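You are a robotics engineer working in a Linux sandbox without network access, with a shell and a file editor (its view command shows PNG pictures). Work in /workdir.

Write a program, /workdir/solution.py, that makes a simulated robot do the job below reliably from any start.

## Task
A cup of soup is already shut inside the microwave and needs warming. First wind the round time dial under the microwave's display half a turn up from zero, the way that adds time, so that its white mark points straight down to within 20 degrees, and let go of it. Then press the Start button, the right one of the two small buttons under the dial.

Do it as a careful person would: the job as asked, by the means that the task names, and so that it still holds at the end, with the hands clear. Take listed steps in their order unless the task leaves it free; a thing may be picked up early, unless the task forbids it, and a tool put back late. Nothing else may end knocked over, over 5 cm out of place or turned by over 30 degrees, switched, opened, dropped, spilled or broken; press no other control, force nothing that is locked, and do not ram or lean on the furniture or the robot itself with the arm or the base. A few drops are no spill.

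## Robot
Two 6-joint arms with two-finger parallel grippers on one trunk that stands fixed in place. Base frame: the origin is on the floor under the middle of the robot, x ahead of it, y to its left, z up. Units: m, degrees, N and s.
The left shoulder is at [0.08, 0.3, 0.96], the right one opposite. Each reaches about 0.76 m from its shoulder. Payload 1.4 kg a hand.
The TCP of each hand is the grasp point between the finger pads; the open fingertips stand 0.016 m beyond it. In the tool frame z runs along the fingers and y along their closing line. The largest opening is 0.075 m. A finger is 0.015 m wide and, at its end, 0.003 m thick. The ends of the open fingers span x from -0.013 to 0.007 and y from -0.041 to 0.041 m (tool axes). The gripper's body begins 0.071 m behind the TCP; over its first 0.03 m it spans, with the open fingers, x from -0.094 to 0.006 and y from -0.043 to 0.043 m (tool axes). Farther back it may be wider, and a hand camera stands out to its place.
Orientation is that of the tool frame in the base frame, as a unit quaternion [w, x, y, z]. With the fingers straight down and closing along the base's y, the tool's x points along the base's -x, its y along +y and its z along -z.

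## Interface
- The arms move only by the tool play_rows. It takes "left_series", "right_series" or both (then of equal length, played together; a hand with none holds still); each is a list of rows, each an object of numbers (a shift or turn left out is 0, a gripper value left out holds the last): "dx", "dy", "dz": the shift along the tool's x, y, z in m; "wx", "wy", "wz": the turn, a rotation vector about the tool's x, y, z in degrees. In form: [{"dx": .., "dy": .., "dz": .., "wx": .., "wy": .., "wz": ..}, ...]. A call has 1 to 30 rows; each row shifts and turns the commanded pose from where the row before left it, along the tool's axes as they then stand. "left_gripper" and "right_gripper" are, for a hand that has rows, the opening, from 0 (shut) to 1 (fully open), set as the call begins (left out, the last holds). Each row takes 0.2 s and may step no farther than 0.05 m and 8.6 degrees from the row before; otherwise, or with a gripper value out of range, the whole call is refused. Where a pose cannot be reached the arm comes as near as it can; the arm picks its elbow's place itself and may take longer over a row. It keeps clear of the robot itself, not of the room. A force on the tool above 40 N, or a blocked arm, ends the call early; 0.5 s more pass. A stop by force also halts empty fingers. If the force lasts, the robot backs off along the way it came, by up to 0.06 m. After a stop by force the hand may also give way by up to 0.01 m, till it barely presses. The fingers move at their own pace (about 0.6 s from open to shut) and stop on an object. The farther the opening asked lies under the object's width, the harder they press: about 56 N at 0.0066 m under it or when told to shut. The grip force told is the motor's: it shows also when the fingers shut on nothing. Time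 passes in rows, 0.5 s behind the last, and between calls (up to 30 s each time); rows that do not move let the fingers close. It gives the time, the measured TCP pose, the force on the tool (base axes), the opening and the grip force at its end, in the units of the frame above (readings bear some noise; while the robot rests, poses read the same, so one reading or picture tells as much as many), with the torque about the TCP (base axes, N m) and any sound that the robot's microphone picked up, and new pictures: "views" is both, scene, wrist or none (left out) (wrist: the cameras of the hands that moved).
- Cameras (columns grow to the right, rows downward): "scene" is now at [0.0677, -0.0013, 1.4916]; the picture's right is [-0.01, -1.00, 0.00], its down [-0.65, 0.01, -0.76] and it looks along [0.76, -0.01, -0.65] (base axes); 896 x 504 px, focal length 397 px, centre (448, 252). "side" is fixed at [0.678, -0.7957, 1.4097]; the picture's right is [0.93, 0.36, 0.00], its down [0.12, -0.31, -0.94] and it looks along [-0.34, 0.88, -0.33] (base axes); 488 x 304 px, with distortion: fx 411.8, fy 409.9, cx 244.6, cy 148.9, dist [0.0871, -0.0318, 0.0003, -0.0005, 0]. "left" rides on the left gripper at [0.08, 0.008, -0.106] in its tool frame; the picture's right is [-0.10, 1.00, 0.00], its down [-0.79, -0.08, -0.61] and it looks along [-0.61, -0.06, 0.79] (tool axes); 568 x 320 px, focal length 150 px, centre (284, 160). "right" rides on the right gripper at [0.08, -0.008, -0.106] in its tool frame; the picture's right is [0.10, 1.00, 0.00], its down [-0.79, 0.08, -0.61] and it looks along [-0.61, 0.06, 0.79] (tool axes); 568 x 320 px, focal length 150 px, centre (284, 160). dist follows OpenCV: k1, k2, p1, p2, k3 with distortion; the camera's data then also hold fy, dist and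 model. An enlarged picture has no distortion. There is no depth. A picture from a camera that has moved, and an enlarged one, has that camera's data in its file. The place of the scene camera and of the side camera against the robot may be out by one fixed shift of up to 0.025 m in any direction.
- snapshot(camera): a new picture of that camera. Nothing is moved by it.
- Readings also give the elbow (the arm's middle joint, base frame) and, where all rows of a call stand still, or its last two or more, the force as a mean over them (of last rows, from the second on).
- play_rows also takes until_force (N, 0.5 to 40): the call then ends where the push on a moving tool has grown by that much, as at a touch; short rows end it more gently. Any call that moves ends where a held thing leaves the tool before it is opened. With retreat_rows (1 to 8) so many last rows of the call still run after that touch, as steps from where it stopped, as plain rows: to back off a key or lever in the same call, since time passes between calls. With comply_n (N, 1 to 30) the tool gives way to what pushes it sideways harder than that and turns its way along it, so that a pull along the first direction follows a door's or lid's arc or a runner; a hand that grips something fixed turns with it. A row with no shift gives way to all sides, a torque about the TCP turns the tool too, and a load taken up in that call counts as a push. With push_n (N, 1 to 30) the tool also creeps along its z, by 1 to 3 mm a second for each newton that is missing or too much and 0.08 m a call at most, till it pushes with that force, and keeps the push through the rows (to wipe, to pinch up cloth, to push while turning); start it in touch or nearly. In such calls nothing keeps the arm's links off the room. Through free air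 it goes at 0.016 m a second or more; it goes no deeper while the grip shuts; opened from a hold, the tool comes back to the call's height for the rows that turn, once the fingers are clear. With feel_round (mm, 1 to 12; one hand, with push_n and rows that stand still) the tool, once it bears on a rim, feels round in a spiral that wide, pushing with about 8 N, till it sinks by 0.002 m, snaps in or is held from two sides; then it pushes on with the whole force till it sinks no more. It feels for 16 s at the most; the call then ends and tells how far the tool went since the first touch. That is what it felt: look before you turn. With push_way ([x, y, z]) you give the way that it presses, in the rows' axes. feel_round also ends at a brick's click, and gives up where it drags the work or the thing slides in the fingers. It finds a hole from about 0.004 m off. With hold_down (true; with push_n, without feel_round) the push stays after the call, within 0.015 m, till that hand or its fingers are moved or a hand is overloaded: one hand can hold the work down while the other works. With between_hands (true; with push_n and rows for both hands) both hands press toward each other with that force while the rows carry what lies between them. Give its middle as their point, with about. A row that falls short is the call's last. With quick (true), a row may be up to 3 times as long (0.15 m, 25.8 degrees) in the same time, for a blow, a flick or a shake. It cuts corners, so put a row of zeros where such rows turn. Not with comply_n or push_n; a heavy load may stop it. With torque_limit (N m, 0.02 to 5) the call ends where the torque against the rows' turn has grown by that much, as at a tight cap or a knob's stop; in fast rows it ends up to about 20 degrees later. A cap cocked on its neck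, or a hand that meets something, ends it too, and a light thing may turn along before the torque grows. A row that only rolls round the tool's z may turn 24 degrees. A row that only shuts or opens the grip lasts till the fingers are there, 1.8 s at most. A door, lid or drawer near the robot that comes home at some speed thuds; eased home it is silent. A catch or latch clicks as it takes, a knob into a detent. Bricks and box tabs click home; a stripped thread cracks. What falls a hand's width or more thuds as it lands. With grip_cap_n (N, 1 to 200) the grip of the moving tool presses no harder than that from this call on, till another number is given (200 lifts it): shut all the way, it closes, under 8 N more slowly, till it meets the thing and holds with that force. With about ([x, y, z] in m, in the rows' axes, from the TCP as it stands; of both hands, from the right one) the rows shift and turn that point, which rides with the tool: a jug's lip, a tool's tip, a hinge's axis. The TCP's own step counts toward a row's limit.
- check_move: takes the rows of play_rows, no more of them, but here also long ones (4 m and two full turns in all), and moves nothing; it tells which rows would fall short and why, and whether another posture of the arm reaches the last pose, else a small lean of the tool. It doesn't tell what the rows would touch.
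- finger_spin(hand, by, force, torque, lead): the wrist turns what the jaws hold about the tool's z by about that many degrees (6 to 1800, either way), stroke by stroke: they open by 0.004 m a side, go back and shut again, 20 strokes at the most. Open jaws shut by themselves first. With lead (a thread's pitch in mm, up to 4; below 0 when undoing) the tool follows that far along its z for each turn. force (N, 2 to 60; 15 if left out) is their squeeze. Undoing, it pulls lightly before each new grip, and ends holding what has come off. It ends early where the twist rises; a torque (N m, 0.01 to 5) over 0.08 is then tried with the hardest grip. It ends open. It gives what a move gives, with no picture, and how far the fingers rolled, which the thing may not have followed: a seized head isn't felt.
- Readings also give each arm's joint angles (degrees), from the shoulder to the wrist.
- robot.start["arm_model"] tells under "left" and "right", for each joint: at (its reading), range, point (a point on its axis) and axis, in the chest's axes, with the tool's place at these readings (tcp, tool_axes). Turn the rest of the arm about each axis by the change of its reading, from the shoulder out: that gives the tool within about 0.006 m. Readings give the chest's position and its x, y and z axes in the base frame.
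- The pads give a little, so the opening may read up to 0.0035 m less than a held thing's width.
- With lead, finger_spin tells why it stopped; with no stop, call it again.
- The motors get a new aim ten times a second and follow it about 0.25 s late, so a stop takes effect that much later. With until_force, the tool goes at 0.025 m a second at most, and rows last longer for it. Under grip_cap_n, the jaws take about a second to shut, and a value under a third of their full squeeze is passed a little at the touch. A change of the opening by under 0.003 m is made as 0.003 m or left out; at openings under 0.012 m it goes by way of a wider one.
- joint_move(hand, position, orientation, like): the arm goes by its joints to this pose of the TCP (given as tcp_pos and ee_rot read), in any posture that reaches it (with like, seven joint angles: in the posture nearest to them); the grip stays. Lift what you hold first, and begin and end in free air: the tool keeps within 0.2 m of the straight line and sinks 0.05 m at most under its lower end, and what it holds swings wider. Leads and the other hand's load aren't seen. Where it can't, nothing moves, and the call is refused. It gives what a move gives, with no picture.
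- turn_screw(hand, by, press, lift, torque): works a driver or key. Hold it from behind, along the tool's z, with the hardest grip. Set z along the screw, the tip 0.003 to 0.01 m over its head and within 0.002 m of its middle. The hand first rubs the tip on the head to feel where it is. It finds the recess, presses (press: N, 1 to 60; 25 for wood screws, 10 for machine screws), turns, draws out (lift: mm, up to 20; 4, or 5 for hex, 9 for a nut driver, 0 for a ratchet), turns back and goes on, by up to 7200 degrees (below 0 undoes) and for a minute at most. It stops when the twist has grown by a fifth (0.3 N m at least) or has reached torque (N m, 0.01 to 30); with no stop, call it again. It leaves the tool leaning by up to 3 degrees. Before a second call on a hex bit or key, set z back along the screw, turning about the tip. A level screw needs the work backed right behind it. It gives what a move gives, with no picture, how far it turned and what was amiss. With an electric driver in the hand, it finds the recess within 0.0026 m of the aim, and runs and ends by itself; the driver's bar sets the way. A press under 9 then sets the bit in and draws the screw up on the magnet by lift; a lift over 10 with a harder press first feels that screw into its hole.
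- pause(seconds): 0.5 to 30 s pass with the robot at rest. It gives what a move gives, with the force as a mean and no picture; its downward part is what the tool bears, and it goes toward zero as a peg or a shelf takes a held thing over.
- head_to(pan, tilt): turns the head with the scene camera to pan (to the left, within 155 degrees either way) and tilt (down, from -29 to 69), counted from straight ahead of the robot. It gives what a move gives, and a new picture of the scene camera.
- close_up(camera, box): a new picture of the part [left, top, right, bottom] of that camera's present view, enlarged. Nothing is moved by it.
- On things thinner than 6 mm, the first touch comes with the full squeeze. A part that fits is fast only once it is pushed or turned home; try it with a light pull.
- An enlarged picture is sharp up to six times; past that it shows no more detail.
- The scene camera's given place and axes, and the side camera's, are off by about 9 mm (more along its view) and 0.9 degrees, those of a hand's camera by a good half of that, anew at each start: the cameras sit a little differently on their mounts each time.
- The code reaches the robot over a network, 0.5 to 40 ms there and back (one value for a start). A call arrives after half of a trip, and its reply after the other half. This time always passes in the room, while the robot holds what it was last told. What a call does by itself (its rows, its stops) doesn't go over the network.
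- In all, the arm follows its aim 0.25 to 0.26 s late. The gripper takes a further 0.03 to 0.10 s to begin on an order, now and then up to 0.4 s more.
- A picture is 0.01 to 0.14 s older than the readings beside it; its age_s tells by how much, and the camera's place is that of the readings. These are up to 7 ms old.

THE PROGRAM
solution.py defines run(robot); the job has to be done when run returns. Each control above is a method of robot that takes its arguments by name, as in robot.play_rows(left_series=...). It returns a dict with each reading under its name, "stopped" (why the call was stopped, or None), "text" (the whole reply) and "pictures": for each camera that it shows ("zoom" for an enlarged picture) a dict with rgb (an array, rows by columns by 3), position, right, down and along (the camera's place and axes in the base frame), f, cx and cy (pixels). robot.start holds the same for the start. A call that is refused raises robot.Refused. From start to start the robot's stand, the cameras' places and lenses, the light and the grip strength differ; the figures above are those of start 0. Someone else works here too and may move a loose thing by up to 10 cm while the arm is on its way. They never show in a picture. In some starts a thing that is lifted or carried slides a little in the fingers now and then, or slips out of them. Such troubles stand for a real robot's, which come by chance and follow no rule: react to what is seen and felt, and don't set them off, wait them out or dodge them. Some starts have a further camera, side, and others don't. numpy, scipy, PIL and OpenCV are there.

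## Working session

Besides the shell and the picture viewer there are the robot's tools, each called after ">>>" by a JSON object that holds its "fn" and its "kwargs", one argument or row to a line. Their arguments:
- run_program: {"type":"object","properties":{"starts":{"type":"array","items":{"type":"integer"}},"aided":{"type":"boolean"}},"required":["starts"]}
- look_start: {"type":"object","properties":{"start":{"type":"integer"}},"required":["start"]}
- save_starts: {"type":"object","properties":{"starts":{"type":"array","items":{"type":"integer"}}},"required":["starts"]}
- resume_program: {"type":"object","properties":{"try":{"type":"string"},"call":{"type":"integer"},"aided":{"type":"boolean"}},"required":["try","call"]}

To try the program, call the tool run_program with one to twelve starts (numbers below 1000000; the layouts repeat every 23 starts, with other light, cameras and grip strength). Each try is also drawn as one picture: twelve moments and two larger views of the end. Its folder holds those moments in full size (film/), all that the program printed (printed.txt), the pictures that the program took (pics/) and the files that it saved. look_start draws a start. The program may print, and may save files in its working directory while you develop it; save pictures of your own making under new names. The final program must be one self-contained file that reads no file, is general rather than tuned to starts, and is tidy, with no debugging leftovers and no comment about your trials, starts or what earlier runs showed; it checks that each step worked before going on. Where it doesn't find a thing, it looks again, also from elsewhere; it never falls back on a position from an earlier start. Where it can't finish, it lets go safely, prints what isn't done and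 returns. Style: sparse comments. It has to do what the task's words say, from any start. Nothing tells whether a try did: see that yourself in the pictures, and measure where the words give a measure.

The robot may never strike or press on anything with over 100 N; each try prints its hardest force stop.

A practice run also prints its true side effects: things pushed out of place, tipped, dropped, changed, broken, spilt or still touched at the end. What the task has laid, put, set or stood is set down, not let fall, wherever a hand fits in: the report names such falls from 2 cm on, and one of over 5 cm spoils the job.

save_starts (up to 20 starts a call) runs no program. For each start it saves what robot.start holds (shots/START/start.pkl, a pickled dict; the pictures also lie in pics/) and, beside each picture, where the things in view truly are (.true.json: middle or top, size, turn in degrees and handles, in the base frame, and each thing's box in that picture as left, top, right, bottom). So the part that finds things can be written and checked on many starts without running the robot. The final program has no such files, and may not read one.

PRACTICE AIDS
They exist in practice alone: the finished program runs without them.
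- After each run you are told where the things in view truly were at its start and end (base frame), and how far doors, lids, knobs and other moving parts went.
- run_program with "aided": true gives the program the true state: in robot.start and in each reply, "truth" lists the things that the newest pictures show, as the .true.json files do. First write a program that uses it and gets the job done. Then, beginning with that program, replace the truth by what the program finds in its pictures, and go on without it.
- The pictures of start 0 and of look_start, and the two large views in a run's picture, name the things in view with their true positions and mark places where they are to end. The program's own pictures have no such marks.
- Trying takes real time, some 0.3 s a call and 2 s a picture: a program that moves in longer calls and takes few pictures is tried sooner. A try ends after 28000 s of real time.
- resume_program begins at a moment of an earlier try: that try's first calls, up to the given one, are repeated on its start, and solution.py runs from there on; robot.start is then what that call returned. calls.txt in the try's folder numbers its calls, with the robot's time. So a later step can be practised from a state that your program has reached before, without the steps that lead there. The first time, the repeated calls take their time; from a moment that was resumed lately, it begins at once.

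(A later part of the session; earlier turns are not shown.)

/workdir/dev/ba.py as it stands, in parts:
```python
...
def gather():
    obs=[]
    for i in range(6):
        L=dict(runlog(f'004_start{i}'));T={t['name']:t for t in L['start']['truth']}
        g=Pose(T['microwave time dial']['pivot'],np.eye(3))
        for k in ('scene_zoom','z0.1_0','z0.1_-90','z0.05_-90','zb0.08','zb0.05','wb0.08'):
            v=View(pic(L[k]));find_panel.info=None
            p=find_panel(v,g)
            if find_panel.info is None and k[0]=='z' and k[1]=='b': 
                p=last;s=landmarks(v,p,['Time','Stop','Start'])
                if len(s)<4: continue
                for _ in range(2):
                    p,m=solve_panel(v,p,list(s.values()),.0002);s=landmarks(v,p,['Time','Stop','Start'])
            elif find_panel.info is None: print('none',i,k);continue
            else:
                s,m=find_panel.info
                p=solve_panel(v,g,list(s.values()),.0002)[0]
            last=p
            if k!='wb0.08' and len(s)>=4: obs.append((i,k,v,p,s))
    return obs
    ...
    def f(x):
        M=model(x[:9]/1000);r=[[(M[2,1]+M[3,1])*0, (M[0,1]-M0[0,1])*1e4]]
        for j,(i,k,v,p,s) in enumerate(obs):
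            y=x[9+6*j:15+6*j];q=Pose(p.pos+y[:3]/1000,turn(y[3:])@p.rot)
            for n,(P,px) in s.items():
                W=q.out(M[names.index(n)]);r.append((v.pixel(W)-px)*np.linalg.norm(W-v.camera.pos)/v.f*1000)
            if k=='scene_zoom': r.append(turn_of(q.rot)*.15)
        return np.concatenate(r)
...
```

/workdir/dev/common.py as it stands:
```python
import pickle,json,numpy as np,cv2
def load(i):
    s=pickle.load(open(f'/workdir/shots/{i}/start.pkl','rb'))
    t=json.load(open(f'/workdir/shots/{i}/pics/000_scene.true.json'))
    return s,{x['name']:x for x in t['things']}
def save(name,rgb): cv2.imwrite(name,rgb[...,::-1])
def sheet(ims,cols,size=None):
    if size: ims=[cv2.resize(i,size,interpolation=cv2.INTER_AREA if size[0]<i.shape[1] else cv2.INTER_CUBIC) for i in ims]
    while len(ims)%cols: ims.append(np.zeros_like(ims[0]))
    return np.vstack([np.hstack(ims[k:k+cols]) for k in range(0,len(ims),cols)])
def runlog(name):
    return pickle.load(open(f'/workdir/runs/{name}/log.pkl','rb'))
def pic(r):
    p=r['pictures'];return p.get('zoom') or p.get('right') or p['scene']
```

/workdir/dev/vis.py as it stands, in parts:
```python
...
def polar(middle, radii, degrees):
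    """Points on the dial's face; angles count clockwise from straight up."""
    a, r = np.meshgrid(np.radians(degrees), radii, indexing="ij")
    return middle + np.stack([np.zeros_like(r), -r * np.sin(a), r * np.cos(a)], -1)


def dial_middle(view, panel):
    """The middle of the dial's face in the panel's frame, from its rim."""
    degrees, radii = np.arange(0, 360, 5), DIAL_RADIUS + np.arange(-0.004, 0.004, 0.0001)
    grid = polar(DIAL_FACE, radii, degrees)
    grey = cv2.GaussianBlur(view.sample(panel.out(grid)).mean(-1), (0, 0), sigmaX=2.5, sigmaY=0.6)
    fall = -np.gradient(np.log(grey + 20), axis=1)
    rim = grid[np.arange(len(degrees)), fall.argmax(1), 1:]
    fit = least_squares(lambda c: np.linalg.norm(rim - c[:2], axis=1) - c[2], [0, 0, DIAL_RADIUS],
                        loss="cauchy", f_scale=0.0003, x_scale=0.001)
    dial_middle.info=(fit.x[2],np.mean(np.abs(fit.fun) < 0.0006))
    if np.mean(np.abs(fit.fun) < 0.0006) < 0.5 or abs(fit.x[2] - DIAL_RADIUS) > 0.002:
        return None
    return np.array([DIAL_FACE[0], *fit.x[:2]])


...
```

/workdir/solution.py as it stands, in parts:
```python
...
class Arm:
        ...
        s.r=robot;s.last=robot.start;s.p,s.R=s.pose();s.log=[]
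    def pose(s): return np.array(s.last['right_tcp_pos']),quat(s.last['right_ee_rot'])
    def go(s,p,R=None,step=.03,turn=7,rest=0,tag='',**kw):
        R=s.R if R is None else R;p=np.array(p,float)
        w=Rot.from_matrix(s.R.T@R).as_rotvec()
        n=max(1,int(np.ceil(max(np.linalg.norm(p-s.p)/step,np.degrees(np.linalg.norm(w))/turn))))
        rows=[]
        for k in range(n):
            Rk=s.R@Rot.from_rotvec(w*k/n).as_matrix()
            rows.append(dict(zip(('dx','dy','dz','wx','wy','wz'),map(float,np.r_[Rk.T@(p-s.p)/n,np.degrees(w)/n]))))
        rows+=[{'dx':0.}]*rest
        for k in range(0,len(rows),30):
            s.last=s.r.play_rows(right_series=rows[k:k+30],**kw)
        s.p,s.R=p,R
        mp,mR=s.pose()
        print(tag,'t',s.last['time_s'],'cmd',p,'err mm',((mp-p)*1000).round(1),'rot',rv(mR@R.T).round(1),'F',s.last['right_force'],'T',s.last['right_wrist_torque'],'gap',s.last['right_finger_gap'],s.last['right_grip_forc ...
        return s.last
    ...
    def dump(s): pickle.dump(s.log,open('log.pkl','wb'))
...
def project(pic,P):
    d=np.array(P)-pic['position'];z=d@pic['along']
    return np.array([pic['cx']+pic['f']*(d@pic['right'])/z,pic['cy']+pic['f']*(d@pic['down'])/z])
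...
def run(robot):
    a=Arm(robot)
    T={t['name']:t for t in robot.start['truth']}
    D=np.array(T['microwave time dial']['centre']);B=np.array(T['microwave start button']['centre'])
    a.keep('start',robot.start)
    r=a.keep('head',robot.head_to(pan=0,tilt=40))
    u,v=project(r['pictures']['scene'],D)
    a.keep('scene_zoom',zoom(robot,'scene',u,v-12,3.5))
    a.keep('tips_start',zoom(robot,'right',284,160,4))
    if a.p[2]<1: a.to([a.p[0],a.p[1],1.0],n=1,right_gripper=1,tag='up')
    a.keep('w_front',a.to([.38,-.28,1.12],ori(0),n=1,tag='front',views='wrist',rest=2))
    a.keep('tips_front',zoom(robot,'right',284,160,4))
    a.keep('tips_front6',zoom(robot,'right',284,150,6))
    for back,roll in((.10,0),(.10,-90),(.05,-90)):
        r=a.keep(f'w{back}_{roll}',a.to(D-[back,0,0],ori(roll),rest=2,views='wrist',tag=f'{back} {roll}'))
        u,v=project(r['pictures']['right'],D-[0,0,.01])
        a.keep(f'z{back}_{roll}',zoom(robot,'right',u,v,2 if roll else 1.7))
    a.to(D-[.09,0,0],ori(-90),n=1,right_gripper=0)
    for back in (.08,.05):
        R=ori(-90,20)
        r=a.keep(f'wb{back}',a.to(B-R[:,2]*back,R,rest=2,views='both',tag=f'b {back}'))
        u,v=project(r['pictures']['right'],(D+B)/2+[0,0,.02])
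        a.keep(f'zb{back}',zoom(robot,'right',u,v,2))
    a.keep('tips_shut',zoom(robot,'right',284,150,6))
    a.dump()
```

View /workdir/dev/z.png

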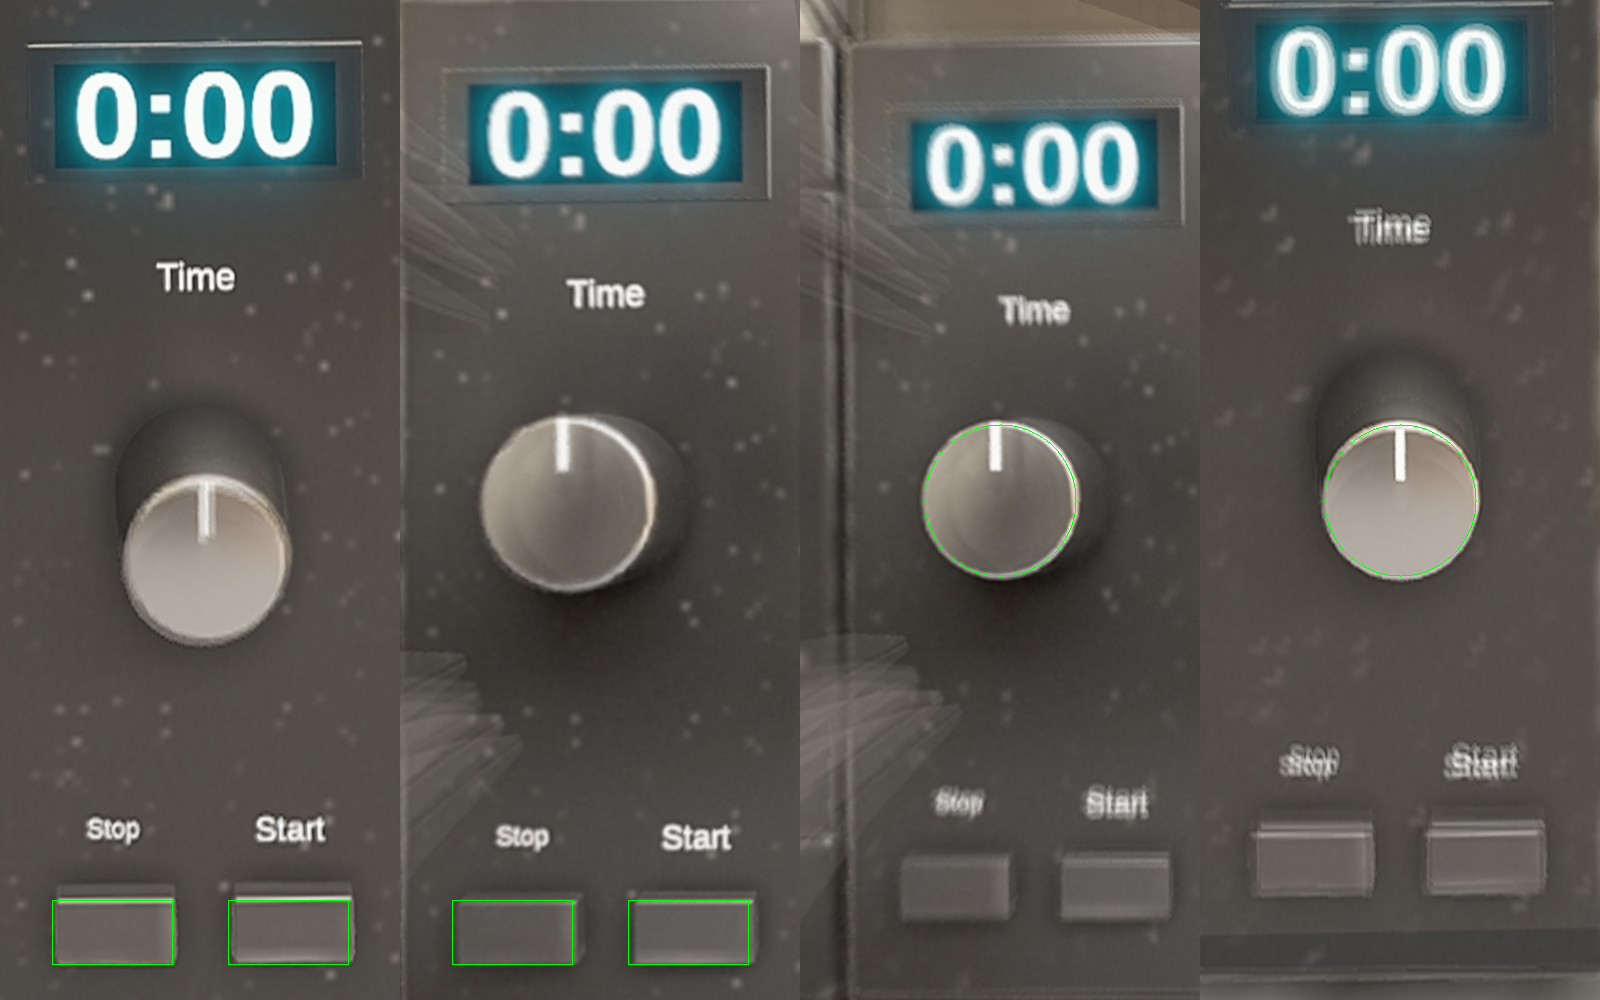

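```bash
cd /workdir/dev; sed -i "s/'scene_zoom','z0.1_0',/'scene_zoom',/; s/r=\[\[(M\[2,1\]+M\[3,1\])\*0, (M\[0,1\]-M0\[0,1\])\*1e4\]\]/r=[[(M[2,1]+M[3,1])*1e4]]/" ba.py; python3 ba.py | tail -14 | head -6
cat > src.py <<'E'
"""Wind the microwave's time dial half a turn, then press Start, with the right hand."""

import cv2
import numpy as np
from scipy.optimize import least_squares
from scipy.spatial.transform import Rotation

# The control panel's frame: origin where the dial's axis meets it, x inward, y left, z up.
DIAL_FACE = np.array([-0.021, 0.0, 0.0])
DIAL_RADIUS = 0.0195
START_FACE = np.array([-0.004, -0.022, -0.108])
DISPLAY_WIDTH = 0.07
LETTERING = {  # middle, half width, half height
    "digits": (np.array([0.0, -0.0005, 0.0935]), 0.031, 0.012),
    "Time": (np.array([0.0, 0.0008, 0.053]), 0.010, 0.004),
    "Stop": (np.array([0.0, 0.022, -0.0863]), 0.007, 0.0035),
    "Start": (np.array([0.0, -0.022, -0.0865]), 0.009, 0.004),
}
OUTLINE = np.array([[0.0, y, z] for y in (-0.035, 0.035) for z in (-0.095, 0.11)])

# The tool's frame.
FORWARD = np.array([[0.0, 0.0, 1.0], [0.0, 1.0, 0.0], [-1.0, 0.0, 0.0]])
TIP_CORNER = np.array([0.004, 0.0, 0.016])
TIP = np.array([0.0, 0.0, 0.016])
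FULL_GAP = 0.075

WIND = 180.0
SIDE_ROLL = -90.0
GRASP_CLEARANCE = 0.005
GRASP_OPENING = 0.062 / FULL_GAP
PRESS_TILT = 20.0


class Trouble(Exception):
    pass


def turn(degrees):
    return Rotation.from_rotvec(degrees, degrees=True).as_matrix()


def turn_of(rot):
    return Rotation.from_matrix(rot).as_rotvec(degrees=True)


def unit(v):
    return v / np.linalg.norm(v)


def attitude(roll=0.0, tilt=0.0, yaw=0.0):
    """Tool axes with the fingers ahead, turned left by yaw and down by tilt."""
    return turn([0, 0, yaw]) @ turn([0, tilt, 0]) @ FORWARD @ turn([0, 0, roll])


class Pose:
    def __init__(self, pos, rot):
        self.pos, self.rot = np.array(pos, float), np.array(rot, float)

    def out(self, points):
        return np.asarray(points) @ self.rot.T + self.pos

    def into(self, points):
        return (np.asarray(points) - self.pos) @ self.rot


class View:
    def __init__(self, picture, shift=0.0):
        axes = np.array([picture["right"], picture["down"], picture["along"]]).T
        self.camera = Pose(np.asarray(picture["position"]) + shift, Rotation.from_matrix(axes).as_matrix())
        self.rgb = picture["rgb"]
        self.f = picture["f"]
        self.centre = np.array([picture["cx"], picture["cy"]]) - 0.5
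        self.size = np.array(self.rgb.shape[1::-1])

    def pixel(self, points):
        p = self.camera.into(points)
        return self.centre + self.f * p[..., :2] / np.maximum(p[..., 2:], 1e-3)

    def ray(self, pixel):
        return self.camera.rot @ unit(np.append(pixel - self.centre, self.f))

    def sample(self, points):
        at = self.pixel(points).astype(np.float32)
        return cv2.remap(self.rgb, at, None, cv2.INTER_CUBIC).astype(np.float32)

    def shows(self, points):
        at = self.pixel(points)
        return bool(np.all(at >= 0) and np.all(at < self.size))

    def box(self, points, margin):
        """A box of the picture's own shape round the points, with margin metres to spare."""
        at = self.pixel(points)
        spare = margin * self.f / np.maximum(self.camera.into(points)[:, 2:], 0.03)
        low, high = (at - spare).min(0), (at + spare).max(0)
        size = self.size * np.clip(((high - low) / self.size).max(), 1 / 6, 1)
        corner = np.clip((low + high - size) / 2, 0, self.size - size)
        return [int(v) for v in (*corner, *(corner + size))]


# ---------------------------------------------------------------- seeing

def patch(middle, half_y, half_z, step):
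    """The panel points of an upright picture round middle."""
    z, y = np.meshgrid(-np.arange(-half_z, half_z, step), -np.arange(-half_y, half_y, step), indexing="ij")
    return middle + np.stack([np.zeros_like(y), y, z], -1)


def polar(middle, radii, degrees):
    """Points on the dial's face; angles count clockwise from straight up."""
    a, r = np.meshgrid(np.radians(degrees), radii, indexing="ij")
    return middle + np.stack([np.zeros_like(r), -r * np.sin(a), r * np.cos(a)], -1)


def strokes(flat, width, step):
    """How far white strokes thinner than width stand out from their ground."""
    white = cv2.GaussianBlur(flat.min(-1), (0, 0), 0.0003 / step)
    return cv2.morphologyEx(white, cv2.MORPH_TOPHAT, np.ones((int(width / step) | 1,) * 2, np.uint8))


def displays(view):
    """Middle and width, in pixels, of teal glows round white digits; the strongest first."""
    rgb = cv2.GaussianBlur(view.rgb.astype(np.float32), (0, 0), 0.8)
    teal = rgb[..., 1:].min(-1) - rgb[..., 0]
    glow = ((teal > 15) & (teal > 0.35 * rgb[..., 2])).astype(np.uint8)
    glow = cv2.morphologyEx(glow, cv2.MORPH_CLOSE, np.ones((7, 7), np.uint8))
    found = []
    for outline in cv2.findContours(glow, cv2.RETR_EXTERNAL, cv2.CHAIN_APPROX_SIMPLE)[0]:
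        inside = cv2.fillConvexPoly(np.zeros_like(glow), cv2.convexHull(outline), 1) > 0
        if inside.sum() < 60:
            continue
        dark, bright = np.percentile(rgb[inside, 0], [15, 93])
        if bright - dark > 60:
            middle, sides, _ = cv2.minAreaRect(outline)
            found.append((teal[inside].clip(0).sum(), np.array(middle), max(sides)))
    return [f[1:] for f in sorted(found, key=lambda f: -f[0])[:3]]


def solve_panel(view, guess, seen, error, lean):
    """The panel's pose and the worst misfit, from pairs of a panel point and its pixel."""
    points, pixels = (np.array(a) for a in zip(*seen))
    metres = np.linalg.norm(guess.out(points) - view.camera.pos, axis=1)[:, None] / view.f

    def pose(x):
        return Pose(guess.pos + x[:3], turn(x[3:]) @ guess.rot)

    def misfit(x):
        off = (view.pixel(pose(x).out(points)) - pixels) * metres / error
        return np.concatenate([off.ravel(), x[:3] / 0.05, x[3:] / lean])

    fit = least_squares(misfit, np.zeros(6), x_scale=[0.01] * 3 + [1] * 3)
    return pose(fit.x), np.abs(fit.fun[:-6]).max() * error


def match_labels(view, guess):
    """Rough poses from the labels' pattern, given a guess that has the display in its place."""
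    step = 0.0005
    grid = patch(np.array([0.0, 0.0, -0.03]), 0.08, 0.13, step)
    ink = strokes(view.sample(guess.out(grid)), 0.003, step)
    digits, time, start = (LETTERING[name][0] for name in ("digits", "Time", "Start"))

    def plane(p):
        return (p[..., 1] - digits[1]) + 1j * (p[..., 2] - digits[2])

    matches = []
    for level in (30, 50, 80):
        words = cv2.morphologyEx((ink > level).astype(np.uint8), cv2.MORPH_CLOSE, np.ones((3, 7), np.uint8))
        _, _, stats, middles = cv2.connectedComponentsWithStats(words)
        wide, high = stats[:, 2] * step, stats[:, 3] * step
        keep = (wide > 0.01) & (wide < 0.03) & (high > 0.003) & (high < 0.014)
        columns, rows = middles[keep].round().astype(int).T
        blobs = grid[rows, columns]
        for blob in blobs:
            likeness = plane(blob) / plane(start)
            gaps = np.abs(plane(blobs) / likeness - plane(time))
            if 0.7 < abs(likeness) < 1.4 and abs(np.angle(likeness, deg=True)) < 20 and gaps.min() < 0.008:
                matches.append((gaps.min(), [digits, blobs[gaps.argmin()], blob]))
    for _, points in sorted(matches, key=lambda m: m[0]):
        seen = list(zip((digits, time, start), view.pixel(guess.out(points))))
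        yield solve_panel(view, guess, seen, 0.001, 4.0)[0]


def word_middle(view, panel, name):
    """The middle of a word in the panel's frame, if all of it shows near its place."""
    step = 0.00025
    middle, half_y, half_z = LETTERING[name]
    grid = patch(middle, half_y + 0.0035, half_z + 0.0035, step)
    if not view.shows(panel.out(grid)):
        return None
    ink = strokes(view.sample(panel.out(grid)), 0.007 if name == "digits" else 0.003, step)
    top = np.percentile(ink, 99)
    if top < 25:
        return None
    weight = np.clip(ink / top - 0.3, 0, 0.3).ravel()
    at = np.average(grid.reshape(-1, 3), 0, weight)
    spread = np.sqrt(np.average((grid[..., 1].ravel() - at[1]) ** 2, weights=weight))
    return at if 0.47 < spread / half_y < 0.7 else None


def dial_middle(view, panel):
    """The middle of the dial's face in the panel's frame, from its rim."""
    grid = polar(DIAL_FACE, DIAL_RADIUS + np.arange(-0.005, 0.005, 0.0001), np.arange(0, 360, 5))
    grey = cv2.GaussianBlur(view.sample(panel.out(grid)).mean(-1), (0, 0), sigmaX=2.5, sigmaY=0.6)
    edge = np.gradient(np.log(grey + 20), axis=1).argmin(1)
    rim = grid[np.arange(len(grid)), edge, 1:]
    fit = least_squares(lambda c: np.linalg.norm(rim - c[:2], axis=1) - c[2], [0, 0, DIAL_RADIUS],
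                        loss="cauchy", f_scale=0.0003, x_scale=0.001)
    if np.mean(np.abs(fit.fun) < 0.0006) < 0.5 or abs(fit.x[2] - DIAL_RADIUS) > 0.002:
        return None
    return np.array([DIAL_FACE[0], *fit.x[:2]])


def refine_panel(view, panel):
    for _ in range(3):
        marks = [(LETTERING[name][0], word_middle(view, panel, name)) for name in LETTERING]
        marks.append((DIAL_FACE, dial_middle(view, panel)))
        seen = [(point, view.pixel(panel.out(at))) for point, at in marks if at is not None]
        if len(seen) < 3:
            return None
        panel, miss = solve_panel(view, panel, seen, 0.0003, 3.0)
    return panel if len(seen) >= 4 and miss < 0.0015 else None


def find_panel(view, guess):
    """The panel's pose, in the frame that the view's camera is given in, or None."""
    digits = LETTERING["digits"][0]
    reach = np.linalg.norm(guess.out(digits) - view.camera.pos)
    for pixel, _ in displays(view):
        anchor = view.camera.pos + reach * view.ray(pixel)
        for rough in match_labels(view, Pose(anchor - guess.rot @ digits, guess.rot)):
            panel = refine_panel(view, rough)
            if panel:
                return panel
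    return refine_panel(view, guess)


def mark_angle(view, panel):
    """Where the dial's white mark points, clockwise from straight up, or None."""
    middle = dial_middle(view, panel)
    if middle is None:
        return None
    grid = polar(middle + [-0.001, 0, 0], np.arange(0.007, 0.0161, 0.0005), np.arange(360))
    white = view.sample(panel.out(grid)).min(-1)
    ridge = white - np.maximum(np.roll(white, 16, 0), np.roll(white, -16, 0))
    score = np.percentile(ridge, 35, axis=1)
    peak = score.argmax()
    near = np.arange(-12, 13)
    others = np.roll(score, -peak)[25:-25]
    if score[peak] < max(12, 2 * others.max()):
        return None
    weight = np.clip(score[(peak + near) % 360] - score[peak] / 2, 0, None)
    return (peak + np.average(near, weights=weight) + 15) % 360 - 15


def fingertips(opened, shut, expected):
    """The pixels of the open fingertips, from what darkens when the fingers open."""
    before, after = (cv2.GaussianBlur(v.rgb.astype(np.float32).mean(-1), (0, 0), 1.0) for v in (shut, opened))
    shade = 1 - (after + 5) / (before + 5)
    shade -= np.median(shade)
    reach = int(0.22 * np.linalg.norm(expected[1] - expected[0]))
    tips = []
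    for u, v in expected.astype(int):
        left, top = max(u - reach, 0), max(v - reach, 0)
        window = shade[top:v + reach, left:u + reach]
        depth = np.percentile(window, 97)
        mask = cv2.morphologyEx((window > depth / 2).astype(np.uint8), cv2.MORPH_OPEN, np.ones((3, 3), np.uint8))
        count, labels, stats, _ = cv2.connectedComponentsWithStats(mask)
        if depth < 0.3 or count < 2:
            return None
        rows, columns = np.nonzero(labels == 1 + stats[1:, 4].argmax())
        end = columns[rows < rows.min() + 4]
        if rows.min() == 0 or rows.max() < len(mask) - 2 or np.ptp(end) > reach / 3:
            return None
        tips.append([left + end.mean(), top + rows.min() - 0.5])
    return np.array(tips)


# ---------------------------------------------------------------- doing

class Job:
    def __init__(self, robot):
        self.robot = robot
        self.state = robot.start
        self.cameras = dict(robot.start["pictures"])
        self.mount = np.zeros(3)  # the hand camera's offset from its given place, tool axes
        self.room = None  # the panel as the head sees it
        self.panel = None  # the panel as the hand sees it, in the frame of the arm's readings
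        self.shown = None

    @property
    def tool(self):
        w, x, y, z = self.state["right_ee_rot"]
        return Pose(self.state["right_tcp_pos"], Rotation.from_quat([x, y, z, w]).as_matrix())

    def follow(self, poses, **options):
        """Plays rows from the measured pose through poses; returns why it stopped, if it did."""
        rows = []
        for a, b in zip([self.tool] + poses, poses):
            step = [*a.into(b.pos), *turn_of(a.rot.T @ b.rot)]
            rows.append(dict(zip(("dx", "dy", "dz", "wx", "wy", "wz"), map(float, step))))
        for first in range(0, len(rows), 30):
            self.state = self.robot.play_rows(right_series=rows[first:first + 30], **options)
            if self.state["stopped"]:
                return self.state["stopped"]
        return None

    def line(self, pos, rot=None, step=0.025):
        here = self.tool
        spin = np.zeros(3) if rot is None else turn_of(rot @ here.rot.T)
        count = int(max(np.linalg.norm(pos - here.pos) / step, np.linalg.norm(spin) / 7)) + 1
        return [Pose(here.pos + s * (pos - here.pos), turn(s * spin) @ here.rot)
                for s in np.arange(1, count + 1) / count]

    def move(self, pos, rot=None, step=0.025, **options):
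        poses = self.line(pos, rot, step)
        stopped = self.follow(poses + poses[-1:], **options)
        if stopped:
            raise Trouble(f"the arm was stopped on its way ({stopped})")

    def grip(self, opening, **options):
        self.follow([self.tool] * 5, right_gripper=opening, **options)
        return self.state["right_finger_gap"]

    def close_up(self, camera, box):
        return self.robot.close_up(camera=camera, box=box)["pictures"]["zoom"]

    def hand_view(self):
        """The hand camera's present geometry, without taking a picture."""
        first, tool = View(self.robot.start["pictures"]["right"]), self.tool
        w, x, y, z = self.robot.start["right_ee_rot"]
        then = Pose(self.robot.start["right_tcp_pos"], Rotation.from_quat([x, y, z, w]).as_matrix())
        first.camera = Pose(tool.out(then.into(first.camera.pos) + self.mount),
                            tool.rot @ then.rot.T @ first.camera.rot)
        return first

    def head_look(self, guess):
        """The view and the panel's pose from a close-up of the head camera, or None."""
        box = View(self.cameras["scene"]).box(guess.out(OUTLINE), 0.05)
        view = View(self.close_up("scene", box))
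        for yaw in (0, 20, -20):
            panel = find_panel(view, Pose(guess.pos, turn([0, 0, yaw]) @ guess.rot))
            if panel:
                return view, panel
        return None

    def locate(self):
        for pan, tilt in ((0, 40), (-25, 35), (25, 35), (0, 20), (-60, 35), (60, 35), (0, 55)):
            self.cameras["scene"] = self.robot.head_to(pan=pan, tilt=tilt)["pictures"]["scene"]
            scene = View(self.cameras["scene"])
            for pixel, width in displays(scene):
                ray = scene.ray(pixel)
                display = scene.camera.pos + ray * scene.f * DISPLAY_WIDTH / width / (ray @ scene.camera.rot[:, 2])
                found = self.head_look(Pose(display - LETTERING["digits"][0], np.eye(3)))
                if found:
                    inward = found[1].rot[:, 0]
                    yaw = np.degrees(np.arctan2(inward[1], inward[0]))
                    self.room = self.panel = Pose(found[1].pos, turn([0, 0, yaw]))
                    return
        raise Trouble("the microwave's control panel was not found")

    def raise_hand(self):
        here = self.tool.pos
        clear = self.room.pos[2] - 0.055
        if here[2] < clear:
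            self.move(np.array([here[0], here[1], clear]), right_gripper=1.0)

    def calibrate(self):
        """Finds the hand camera's place against the fingertips, seen before the bright wall."""
        for tilt, yaw in ((20, -10), (12, -20), (28, -25), (5, 0)):
            self.move(self.room.out([-0.2, -0.3, 0.07]), self.room.rot @ attitude(0, tilt, yaw), right_gripper=0.0)
            corners = TIP_CORNER + np.outer([-1, 1], [0, FULL_GAP / 2 + 0.0015, 0])
            box = self.hand_view().box(self.tool.out(corners), 0.03)
            shut = View(self.close_up("right", box))
            corners[:, 1] = np.array([-1, 1]) * (self.grip(1.0) / 2 + 0.0015)
            opened, tool = View(self.close_up("right", box)), self.tool
            tips = fingertips(opened, shut, opened.pixel(tool.out(corners)))
            if tips is None:
                continue
            fit = least_squares(lambda m: (opened.pixel(tool.out(corners - m)) - tips).ravel(), np.zeros(3),
                                x_scale=0.001)
            if np.linalg.norm(fit.x) < 0.02 and np.abs(fit.fun).max() < 0.03 * opened.f / 2:
                self.mount = fit.x
                return
        raise Trouble("the fingertips could not be made out in the hand camera")

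    def look(self, margin):
        """Updates the panel's pose from the hand camera; tells whether it was seen."""
        for spare in (margin, margin + 0.06):
            box = self.hand_view().box(self.panel.out(OUTLINE), spare)
            view = View(self.close_up("right", box), self.tool.rot @ self.mount)
            panel = find_panel(view, self.panel)
            if panel:
                self.panel, self.shown = panel, view
                return True
        return False

    def aim(self, target, tilt):
        """The pose that puts the fingertips at a panel point; the wrist's roll is left as read."""
        rot = self.room.rot @ attitude(SIDE_ROLL, tilt)
        along = self.panel.rot @ attitude(SIDE_ROLL, tilt)[:, 2]
        rot = turn(np.degrees(np.cross(rot[:, 2], along))) @ rot
        tip = self.tool.out(TIP)
        tip = tip + self.room.rot @ (target - self.panel.into(tip))
        return tip - rot @ TIP, rot

    def miss(self, target):
        return self.panel.into(self.tool.out(TIP)) - target

    def hover(self, target, tilt, **options):
        """Goes to a place well off the panel and looks, from beside it if need be."""
        for aside in ([0, 0, 0], [-0.02, -0.025, 0.01], [-0.02, 0.02, 0.025], [-0.04, -0.05, 0.03]):
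            self.move(*self.aim(target + aside, tilt), **options)
            if self.look(0.04):
                return
        raise Trouble("the hand camera did not find the control panel")

    def steer(self, target, tilt, within, tries=6):
        """Brings the fingertips to a panel point by sight; tells whether they got there."""
        for _ in range(tries):
            self.move(*self.aim(target, tilt), step=0.008)
            if not self.look(0.015):
                return False
            if np.all(np.abs(self.miss(target)) < within):
                return True
        return False

    def back_off(self, to):
        """Draws the fingertips straight back till they are that far from the panel."""
        way = to + self.miss(0.0)[0]
        if way > 0:
            self.move(self.tool.pos - way * self.room.rot[:, 0], step=0.015)

    def read_dial(self):
        for aside in ([0, 0, 0], [0, -0.02, 0.02], [-0.02, 0.02, -0.01]):
            self.hover(np.array([-0.07, 0, 0]) + aside, 0, right_gripper=GRASP_OPENING)
            angle = mark_angle(self.shown, self.panel)
            if angle is None:
                found = self.head_look(self.room)
                angle = found and mark_angle(*found)
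            if angle is not None:
                return angle
        raise Trouble("the dial's mark could not be made out")

    def roll(self, degrees, pivot, **options):
        """Rolls the tool about its z through a point of its own."""
        here = self.tool
        count = int(abs(degrees) / 6) + 1
        rots = [here.rot @ turn([0, 0, degrees * k / count]) for k in range(1, count + 1)]
        return self.follow([Pose(here.out(pivot) - rot @ pivot, rot) for rot in rots], **options)

    def turn_dial(self, degrees):
        if not (self.steer(np.array([-0.036, 0, 0]), 0, [0.006, 0.003, 0.005])
                and self.steer(np.array([-GRASP_CLEARANCE, 0, 0]), 0, [0.003, 0.002, 0.004])):
            return
        pivot = self.tool.into(self.panel.out(DIAL_FACE / 2)) * [1, 0, 0]
        if degrees < 0:
            self.roll(-degrees, pivot)
        if abs(self.grip(0.0) - 2 * DIAL_RADIUS) < 0.006:
            self.roll(degrees, pivot)
        self.grip(GRASP_OPENING)

    def wind(self):
        self.hover(np.array([-0.12, 0, 0]), 0)
        for _ in range(5):
            rest = WIND - self.read_dial()
            if abs(rest) < 7:
                return
            self.turn_dial(min(rest, 190))
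            self.back_off(0.07)
        if abs(WIND - self.read_dial()) > 15:
            raise Trouble("the dial could not be brought to half a turn")

    def press_start(self):
        self.hover(START_FACE + [-0.05, 0, 0], PRESS_TILT, right_gripper=0.0)
        self.steer(START_FACE + [-0.012, 0, 0], PRESS_TILT, [0.005, 0.003, 0.002])
        self.robot.snapshot(camera="scene")
        self.follow(self.line(self.tool.pos + 0.04 * self.room.rot[:, 0], step=0.003), until_force=12, views="both")
        self.back_off(0.06)
        for _ in range(2):
            self.robot.pause(seconds=2)
            self.robot.snapshot(camera="scene")
            self.head_look(self.room)


def run(robot):
    job = Job(robot)
    job.locate()
    job.raise_hand()
    job.calibrate()
    job.wind()
    job.press_start()
E
cat > wrap.py <<'E'


import pickle as _pk, functools as _ft
np.set_printoptions(precision=1,suppress=True,linewidth=200)
_LOG=[];_TXT=[]
def _say(*a): _TXT.append(' '.join(map(str,a)))
class _Spy:
    def __init__(s,r): s._r=r;s.start=r.start;s.Refused=r.Refused
    def __getattr__(s,n):
        def call(**k):
            o=getattr(s._r,n)(**k);_LOG.append((n,o))
            kk={a:(len(b) if a.endswith('series') else b) for a,b in k.items()}
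            if 'right_force' in o:
                extra=[l for l in o['text'].split('\n') if not l.startswith(('left','right','chest','head','time_s'))]
                _say(len(_LOG),n,kk,'t',o['time_s'],'p',o['right_tcp_pos'],'F',o['right_force'],'T',o['right_wrist_torque'],'gap',o['right_finger_gap'],o['right_grip_force'],'j7',o['right_joint angles'][6],*extra)
            else: _say(len(_LOG),n,kk)
            return o
        return call
def _trace(name):
    f=getattr(Job,name)
    def g(s,*a,**k):
        if name!='look': _say('>>',name,*[x*1000 if isinstance(x,np.ndarray) else x for x in a])
        o=f(s,*a,**k)
        if name=='look':
            _LOG.append(('look',(len(_LOG),o,s.panel.pos,s.panel.rot,s.mount,s.tool.pos,s.tool.rot)))
            _say('   look',o,'panel',s.panel.pos*1000,turn_of(s.panel.rot),'tip',s.miss(0.)*1000,'axis',np.degrees((s.panel.rot.T@s.tool.rot[:,2])[1:]))
        elif name=='calibrate': _say('   mount',s.mount*1000)
        elif name=='locate': _say('   room',s.room.pos*1000,turn_of(s.room.rot))
        elif o is not None: _say('<<',name,o)
        return o
    setattr(Job,name,g)
for _n in ('look','locate','calibrate','steer','hover','read_dial','turn_dial','back_off','press_start','press','running','retire'):
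    if hasattr(Job,_n): _trace(_n)
_run=run
def run(robot):
    try: _run(_Spy(robot))
    finally:
        _pk.dump((robot.start,_LOG),open('log.pkl','wb'));open('trace.txt','w').write('\n'.join(_TXT)+'\n')
E
cat src.py wrap.py > ../solution.py
```

```text
[[  0.21  -0.74  93.19]
 [  0.     0.6   52.79]
 [  0.    21.88 -86.09]
 [  0.   -21.88 -86.5 ]
 [-20.42   0.     0.  ]]
none 1 wb0.08
```

>>> {"fn": "run_program", "kwargs": {
  "starts": [1],
  "aided": true
}}

```text
start 1: the program ran to its end; ended at 46 s after 45 calls; force stops 0; side effects: none; picture: runs/005_start1/film.png
truly, at the start (base frame, m): microwave time dial middle [0.601, -0.069, 1.057], turned to 0.0 degrees (shut 0.0, open 330.0); microwave start button middle [0.61, -0.091, 0.949], slid to -0.0 (shut 0.0, open 0.002); slice of bread middle [0.477, -0.27, 0.907]; slice of bread middle [0.477, -0.42, 0.907]; toaster browning dial middle [0.66, -0.31, 0.938], turned to 100.0 degrees (shut 0.0, open 250.0); toaster cancel button middle [0.663, -0.25, 0.938], slid to -0.0 (shut 0.0, open 0.002); panino roll middle [0.482, -0.629, 0.914]; microwave door middle [0.626, 0.176, 1.051], turned to 0.0 degrees (shut 0.0, open 100.0); microwave stop button middle [0.61, -0.047, 0.949], slid to -0.0 (shut 0.0, open 0.002); right pan cupboard door middle [0.4, -0.199, 0.484], turned to 0.0 degrees (shut 0.0, open 100.0); left pan cupboard door middle [0.4, 0.199, 0.484], turned to 0.0 degrees (shut 0.0, open 100.0)
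truly, at the end (base frame, m): microwave time dial middle [0.601, -0.069, 1.057], turned to 180.6 degrees (shut 0.0, open 330.0); microwave start button middle [0.61, -0.091, 0.949], slid to -0.0 (shut 0.0, open 0.002); microwave stop button middle [0.61, -0.047, 0.949], slid to -0.0 (shut 0.0, open 0.002); toaster cancel button middle [0.663, -0.25, 0.938], slid to -0.0 (shut 0.0, open 0.002); slice of bread middle [0.477, -0.27, 0.907]; microwave door middle [0.626, 0.176, 1.051], turned to 0.0 degrees (shut 0.0, open 100.0); toaster browning dial middle [0.66, -0.31, 0.938], turned to 100.0 degrees (shut 0.0, open 250.0); toaster lever middle [0.769, -0.28, 1.026], slid to -0.0 (shut 0.0, open 0.076); toaster middle [0.8, -0.28, 0.995], turned -90.0 degrees; coffee cup middle [0.807, 0.154, 0.985], turned -90.0 degrees; microwave turntable middle [0.807, 0.167, 0.948], turned to 0.0 degrees (shut 0.0, open 90.0); slice of bread middle [0.477, -0.42, 0.907]; left pan cupboard door middle [0.4, 0.199, 0.484], turned to 0.0 degrees (shut 0.0, open 100.0)
truly, parts that move: microwave time dial turns from 0 (shut) to 330 (open) degrees: 0 at the start, 0 to 182.1 on the way, 180.6 at the end; microwave start button slides from 0 (shut) to 2 (open) mm: -0 at the start, -0 to -0 on the way, -0 at the end; toaster browning dial turns from 0 (shut) to 250 (open) degrees: 100 at the start, 100 to 100 on the way, 100 at the end; toaster cancel button slides from 0 (shut) to 2 (open) mm: -0 at the start, -0 to -0 on the way, -0 at the end; microwave door turns from 0 (shut) to 100 (open) degrees: 0 at the start, 0 to 0 on the way, 0 at the end; microwave stop button slides from 0 (shut) to 2 (open) mm: -0 at the start, -0 to -0 on the way, -0 at the end; right pan cupboard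 door turns from 0 (shut) to 100 (open) degrees: 0 at the start, 0 to 0 on the way, 0 at the end; left pan cupboard door turns from 0 (shut) to 100 (open) degrees: 0 at the start, 0 to 0 on the way, 0 at the end
```

```bash
cd /workdir/runs/005_start1; cut -c1-330 trace.txt | grep -v close_up
```

```text
>> locate
1 head_to {'pan': 0, 'tilt': 40} t 1.3 p [0.3065, -0.3003, 0.8844] F [-1.3, -0.2, -0.6] T [-0.01, 0.0, 0.0] gap 0.0749 0.1 j7 -0.2
   room [ 615.7  -76.9 1039.5] [ 0.   0.  -0.5]
3 play_rows {'right_series': 6, 'right_gripper': 1.0} t 3.2 p [0.3062, -0.3003, 0.9801] F [-1.1, -0.9, -2.7] T [-0.02, -0.04, 0.0] gap 0.0749 0.0 j7 -0.1
>> calibrate
4 play_rows {'right_series': 12, 'right_gripper': 0.0} t 6.1 p [0.4126, -0.375, 1.1154] F [2.1, 1.0, 3.2] T [0.0, 0.04, -0.02] gap 0.0 36.7 j7 -1.1
6 play_rows {'right_series': 5, 'right_gripper': 1.0} t 8.0 p [0.4123, -0.375, 1.1161] F [1.7, -0.2, 2.1] T [-0.03, 0.07, -0.02] gap 0.0745 0.1 j7 -0.9
   mount [-3.2  0.3  3.3]
>> hover [-120.    0.    0.] 0
8 play_rows {'right_series': 15} t 11.5 p [0.4793, -0.0777, 1.039] F [-2.2, -3.1, 2.2] T [-0.03, 0.05, 0.02] gap 0.0745 0.0 j7 -90.0
   look True panel [ 612.5  -68.9 1055.2] [ 4.6 -0.2 -0.2] tip [-117.2  -10.6  -15. ] axis [-0.2 -0.2]
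>> read_dial
>> hover [-70.   0.   0.] 0
11 play_rows {'right_series': 4, 'right_gripper': 0.8266666666666667} t 12.9 p [0.525, -0.0659, 1.0573] F [-3.6, -2.8, 0.2] T [0.03, -0.05, 0.0] gap 0.0624 0.0 j7 -90.4
   look True panel [ 613.   -69.7 1054.9] [ 4.5 -0.3 -0.7] tip [-72.1   3.    2.7] axis [0.1 0.6]
<< read_dial -2.684278373529594
>> turn_dial 182.6842783735296
>> steer [-36.   0.   0.] 0 [0.006, 0.003, 0.005]
14 play_rows {'right_series': 6} t 14.8 p [0.5606, -0.0698, 1.0552] F [-5.1, -3.6, 1.1] T [0.03, -0.04, -0.04] gap 0.0624 0.0 j7 -90.3
   look True panel [ 612.8  -69.2 1055.6] [ 4.5 -0.3 -0.8] tip [-36.1  -1.3  -0.1] axis [ 0.1 -0. ]
<< steer True
>> steer [-5.  0.  0.] 0 [0.003, 0.002, 0.004]
17 play_rows {'right_series': 5} t 16.4 p [0.5912, -0.0682, 1.055] F [-3.8, -2.6, -0.2] T [-0.03, -0.06, -0.05] gap 0.0624 0.2 j7 -90.3
   look True panel [ 612.2  -68.8 1055.9] [ 4.5 -0.3 -0.7] tip [-5.1  0.3 -0.7] axis [-0.   0.2]
<< steer True
20 play_rows {'right_series': 5, 'right_gripper': 0.0} t 18.2 p [0.5919, -0.0679, 1.0561] F [-4.3, -2.0, 0.3] T [0.05, 0.1, 0.1] gap 0.041 56.1 j7 -90.6
21 play_rows {'right_series': 30} t 24.9 p [0.5932, -0.0737, 1.0623] F [-5.3, -0.5, 2.6] T [-0.13, -0.04, -0.16] gap 0.041 56.0 j7 86.5 heard: click, click, click, click
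22 play_rows {'right_series': 1} t 25.6 p [0.5933, -0.0738, 1.0619] F [-8.4, -2.0, 4.8] T [-0.24, 0.61, -0.06] gap 0.041 56.0 j7 91.4 heard: click
23 play_rows {'right_series': 5, 'right_gripper': 0.8266666666666667} t 27.3 p [0.5936, -0.0683, 1.0552] F [-1.2, -0.7, 2.2] T [-0.11, 0.07, -0.07] gap 0.062 0.0 j7 91.8
>> back_off 0.07
24 play_rows {'right_series': 6} t 29.0 p [0.5289, -0.067, 1.0461] F [3.9, 2.6, -1.2] T [-0.06, 0.05, 0.07] gap 0.062 0.1 j7 92.0
>> read_dial
>> hover [-70.   0.   0.] 0
25 play_rows {'right_series': 27, 'right_gripper': 0.8266666666666667} t 30.5 p [0.527, -0.0671, 1.0576] F [0.3, -1.0, 1.8] T [-0.02, 0.04, 0.05] gap 0.062 0.0 j7 117.3
   look True panel [ 612.7  -74.8 1060.8] [ 4.5 -0.8 -0.7] tip [-69.8   6.6  -2.4] axis [0.5 0.5]
<< read_dial 177.9203081087237
>> press_start
>> hover [ -54.  -22. -108.] 20.0
28 play_rows {'right_series': 23, 'right_gripper': 0.0} t 31.8 p [0.5267, -0.0681, 1.0564] F [-0.2, -0.3, 1.0] T [-0.02, 0.01, 0.02] gap 0.0 40.8 j7 117.7
   look True panel [ 612.9  -75.1 1060.9] [ 4.5 -1.  -0.5] tip [-70.4   6.   -3.5] axis [0.3 0.5]
>> steer [ -16.  -22. -108.] 20.0 [0.005, 0.003, 0.002]
31 play_rows {'right_series': 23} t 32.6 p [0.5267, -0.068, 1.0563] F [-0.4, 0.2, 1.3] T [-0.01, -0.01, 0.03] gap 0.0 40.8 j7 117.7
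   look True panel [ 613.   -75.2 1060.9] [ 4.4 -1.  -0.7] tip [-70.5   6.   -3.4] axis [0.5 0.4]
34 play_rows {'right_series': 23} t 33.5 p [0.5271, -0.0687, 1.0562] F [-0.8, -0.6, 1.9] T [-0.02, 0.04, -0.01] gap 0.0 41.2 j7 117.7
   look True panel [ 612.8  -74.8 1061. ] [ 4.5 -1.  -0.6] tip [-69.9   4.8  -3.5] axis [0.  0.7]
37 play_rows {'right_series': 23} t 34.3 p [0.5269, -0.0684, 1.0553] F [-0.1, -1.0, 2.0] T [-0.04, 0.04, 0.04] gap 0.0 41.2 j7 117.7
   look True panel [ 612.8  -75.2 1060.8] [ 4.4 -1.1 -0.8] tip [-70.1   5.2  -4.1] axis [0.2 0.8]
40 play_rows {'right_series': 23} t 35.1 p [0.527, -0.0687, 1.0554] F [-1.1, -0.7, 1.4] T [-0.02, 0.05, 0.05] gap 0.0 41.2 j7 117.7
   look True panel [ 612.9  -75.4 1060.7] [ 4.4 -1.1 -0.8] tip [-70.1   5.2  -4. ] axis [0.2 0.8]
43 play_rows {'right_series': 23} t 35.9 p [0.5268, -0.0684, 1.0547] F [-0.7, -0.8, 0.4] T [-0.05, 0.07, 0.02] gap 0.0 41.0 j7 117.7
   look True panel [ 612.7  -75.1 1060.8] [ 4.5 -1.1 -0.9] tip [-70.1   5.   -4.7] axis [0.3 0.9]
46 play_rows {'right_series': 23} t 36.7 p [0.5268, -0.0683, 1.0546] F [-0.2, -0.4, 1.8] T [0.0, 0.09, 0.05] gap 0.0 41.1 j7 117.7
   look True panel [ 612.8  -75.1 1060.7] [ 4.5 -1.1 -0.9] tip [-70.2   5.2  -4.8] axis [0.3 0.9]
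<< steer False
49 snapshot {'camera': 'scene'}
50 play_rows {'right_series': 14, 'until_force': 12, 'views': 'both'} t 40.1 p [0.5656, -0.0682, 1.0555] F [-6.9, -3.9, 0.7] T [0.02, -0.09, -0.02] gap 0.0 40.9 j7 117.6
>> back_off 0.06
51 play_rows {'right_series': 3} t 41.3 p [0.5421, -0.0659, 1.0443] F [2.2, 1.5, -1.0] T [-0.05, 0.09, 0.05] gap 0.0 40.9 j7 117.7
52 pause {'seconds': 2} t 43.8 p [0.542, -0.0659, 1.0443] F [2.8, 1.8, -1.0] T [-0.06, 0.08, 0.02] gap 0.0 41.0 j7 117.7
53 snapshot {'camera': 'scene'}
55 pause {'seconds': 2} t 46.5 p [0.5419, -0.0659, 1.0444] F [3.3, 0.8, -1.5] T [-0.09, 0.08, 0.04] gap 0.0 41.0 j7 117.7
56 snapshot {'camera': 'scene'}
```

View /workdir/runs/005_start1/film.png

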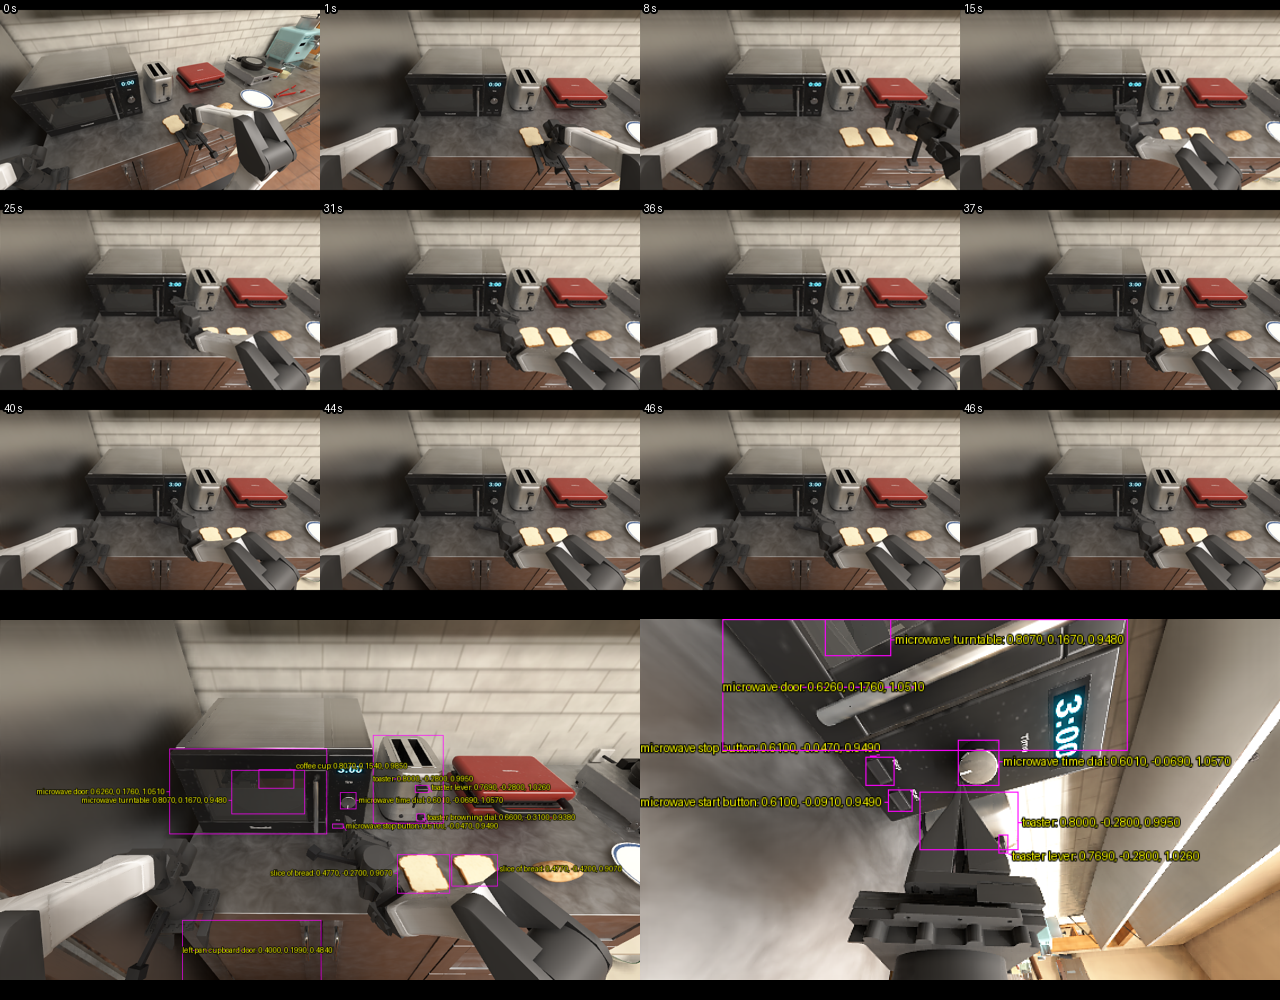

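```bash
cd /workdir/dev; python3 - <<'E'
s=open('src.py').read()
def rep(a,b):
    global s
    assert s.count(a)==1,a
    s=s.replace(a,b)
rep('''"digits": (np.array([0.0, -0.0005, 0.0935])''','''"digits": (np.array([0.0, -0.0007, 0.0932])''')
rep('''[0.0, 0.0008, 0.053]''','''[0.0, 0.0006, 0.0528]''')
rep('''[0.0, 0.022, -0.0863]''','''[0.0, 0.0219, -0.0861]''')
rep('''[0.0, -0.022, -0.0865]''','''[0.0, -0.0219, -0.0865]''')
rep('''DIAL_FACE = np.array([-0.021,''','''DIAL_FACE = np.array([-0.0205,''')
rep('''            raise Trouble(f"the arm was stopped on its way ({stopped})")
''','''            raise Trouble(f"the arm was stopped on its way ({stopped})")
        lean = np.linalg.norm(turn_of(poses[-1].rot @ self.tool.rot.T))
        if np.linalg.norm(self.tool.pos - pos) > 0.035 or lean > 10:
            raise Trouble("the arm did not reach the pose asked for")
''')
rep('''count = int(abs(degrees) / 6) + 1''','''count = int(abs(degrees) / 6.5) + 1''')
rep('''        self.grip(GRASP_OPENING)

    def wind''','''        self.grip(1.0)

    def unroll(self):
        across = self.room.rot.T @ self.tool.rot[:, 1]
        self.roll(SIDE_ROLL - np.degrees(np.arctan2(across[2], across[1])), np.zeros(3))

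    def wind''')
rep('''            self.back_off(0.07)
''','''            self.back_off(0.07)
            self.unroll()
''')
rep('''self.move(self.tool.pos - way * self.room.rot[:, 0], step=0.015)''','''self.move(self.tool.pos + self.room.rot @ [-way, 0, 0.005], step=0.015)''')
open('src.py','w').write(s)
E
cat src.py wrap.py > ../solution.py
```

```text
(no output)
```

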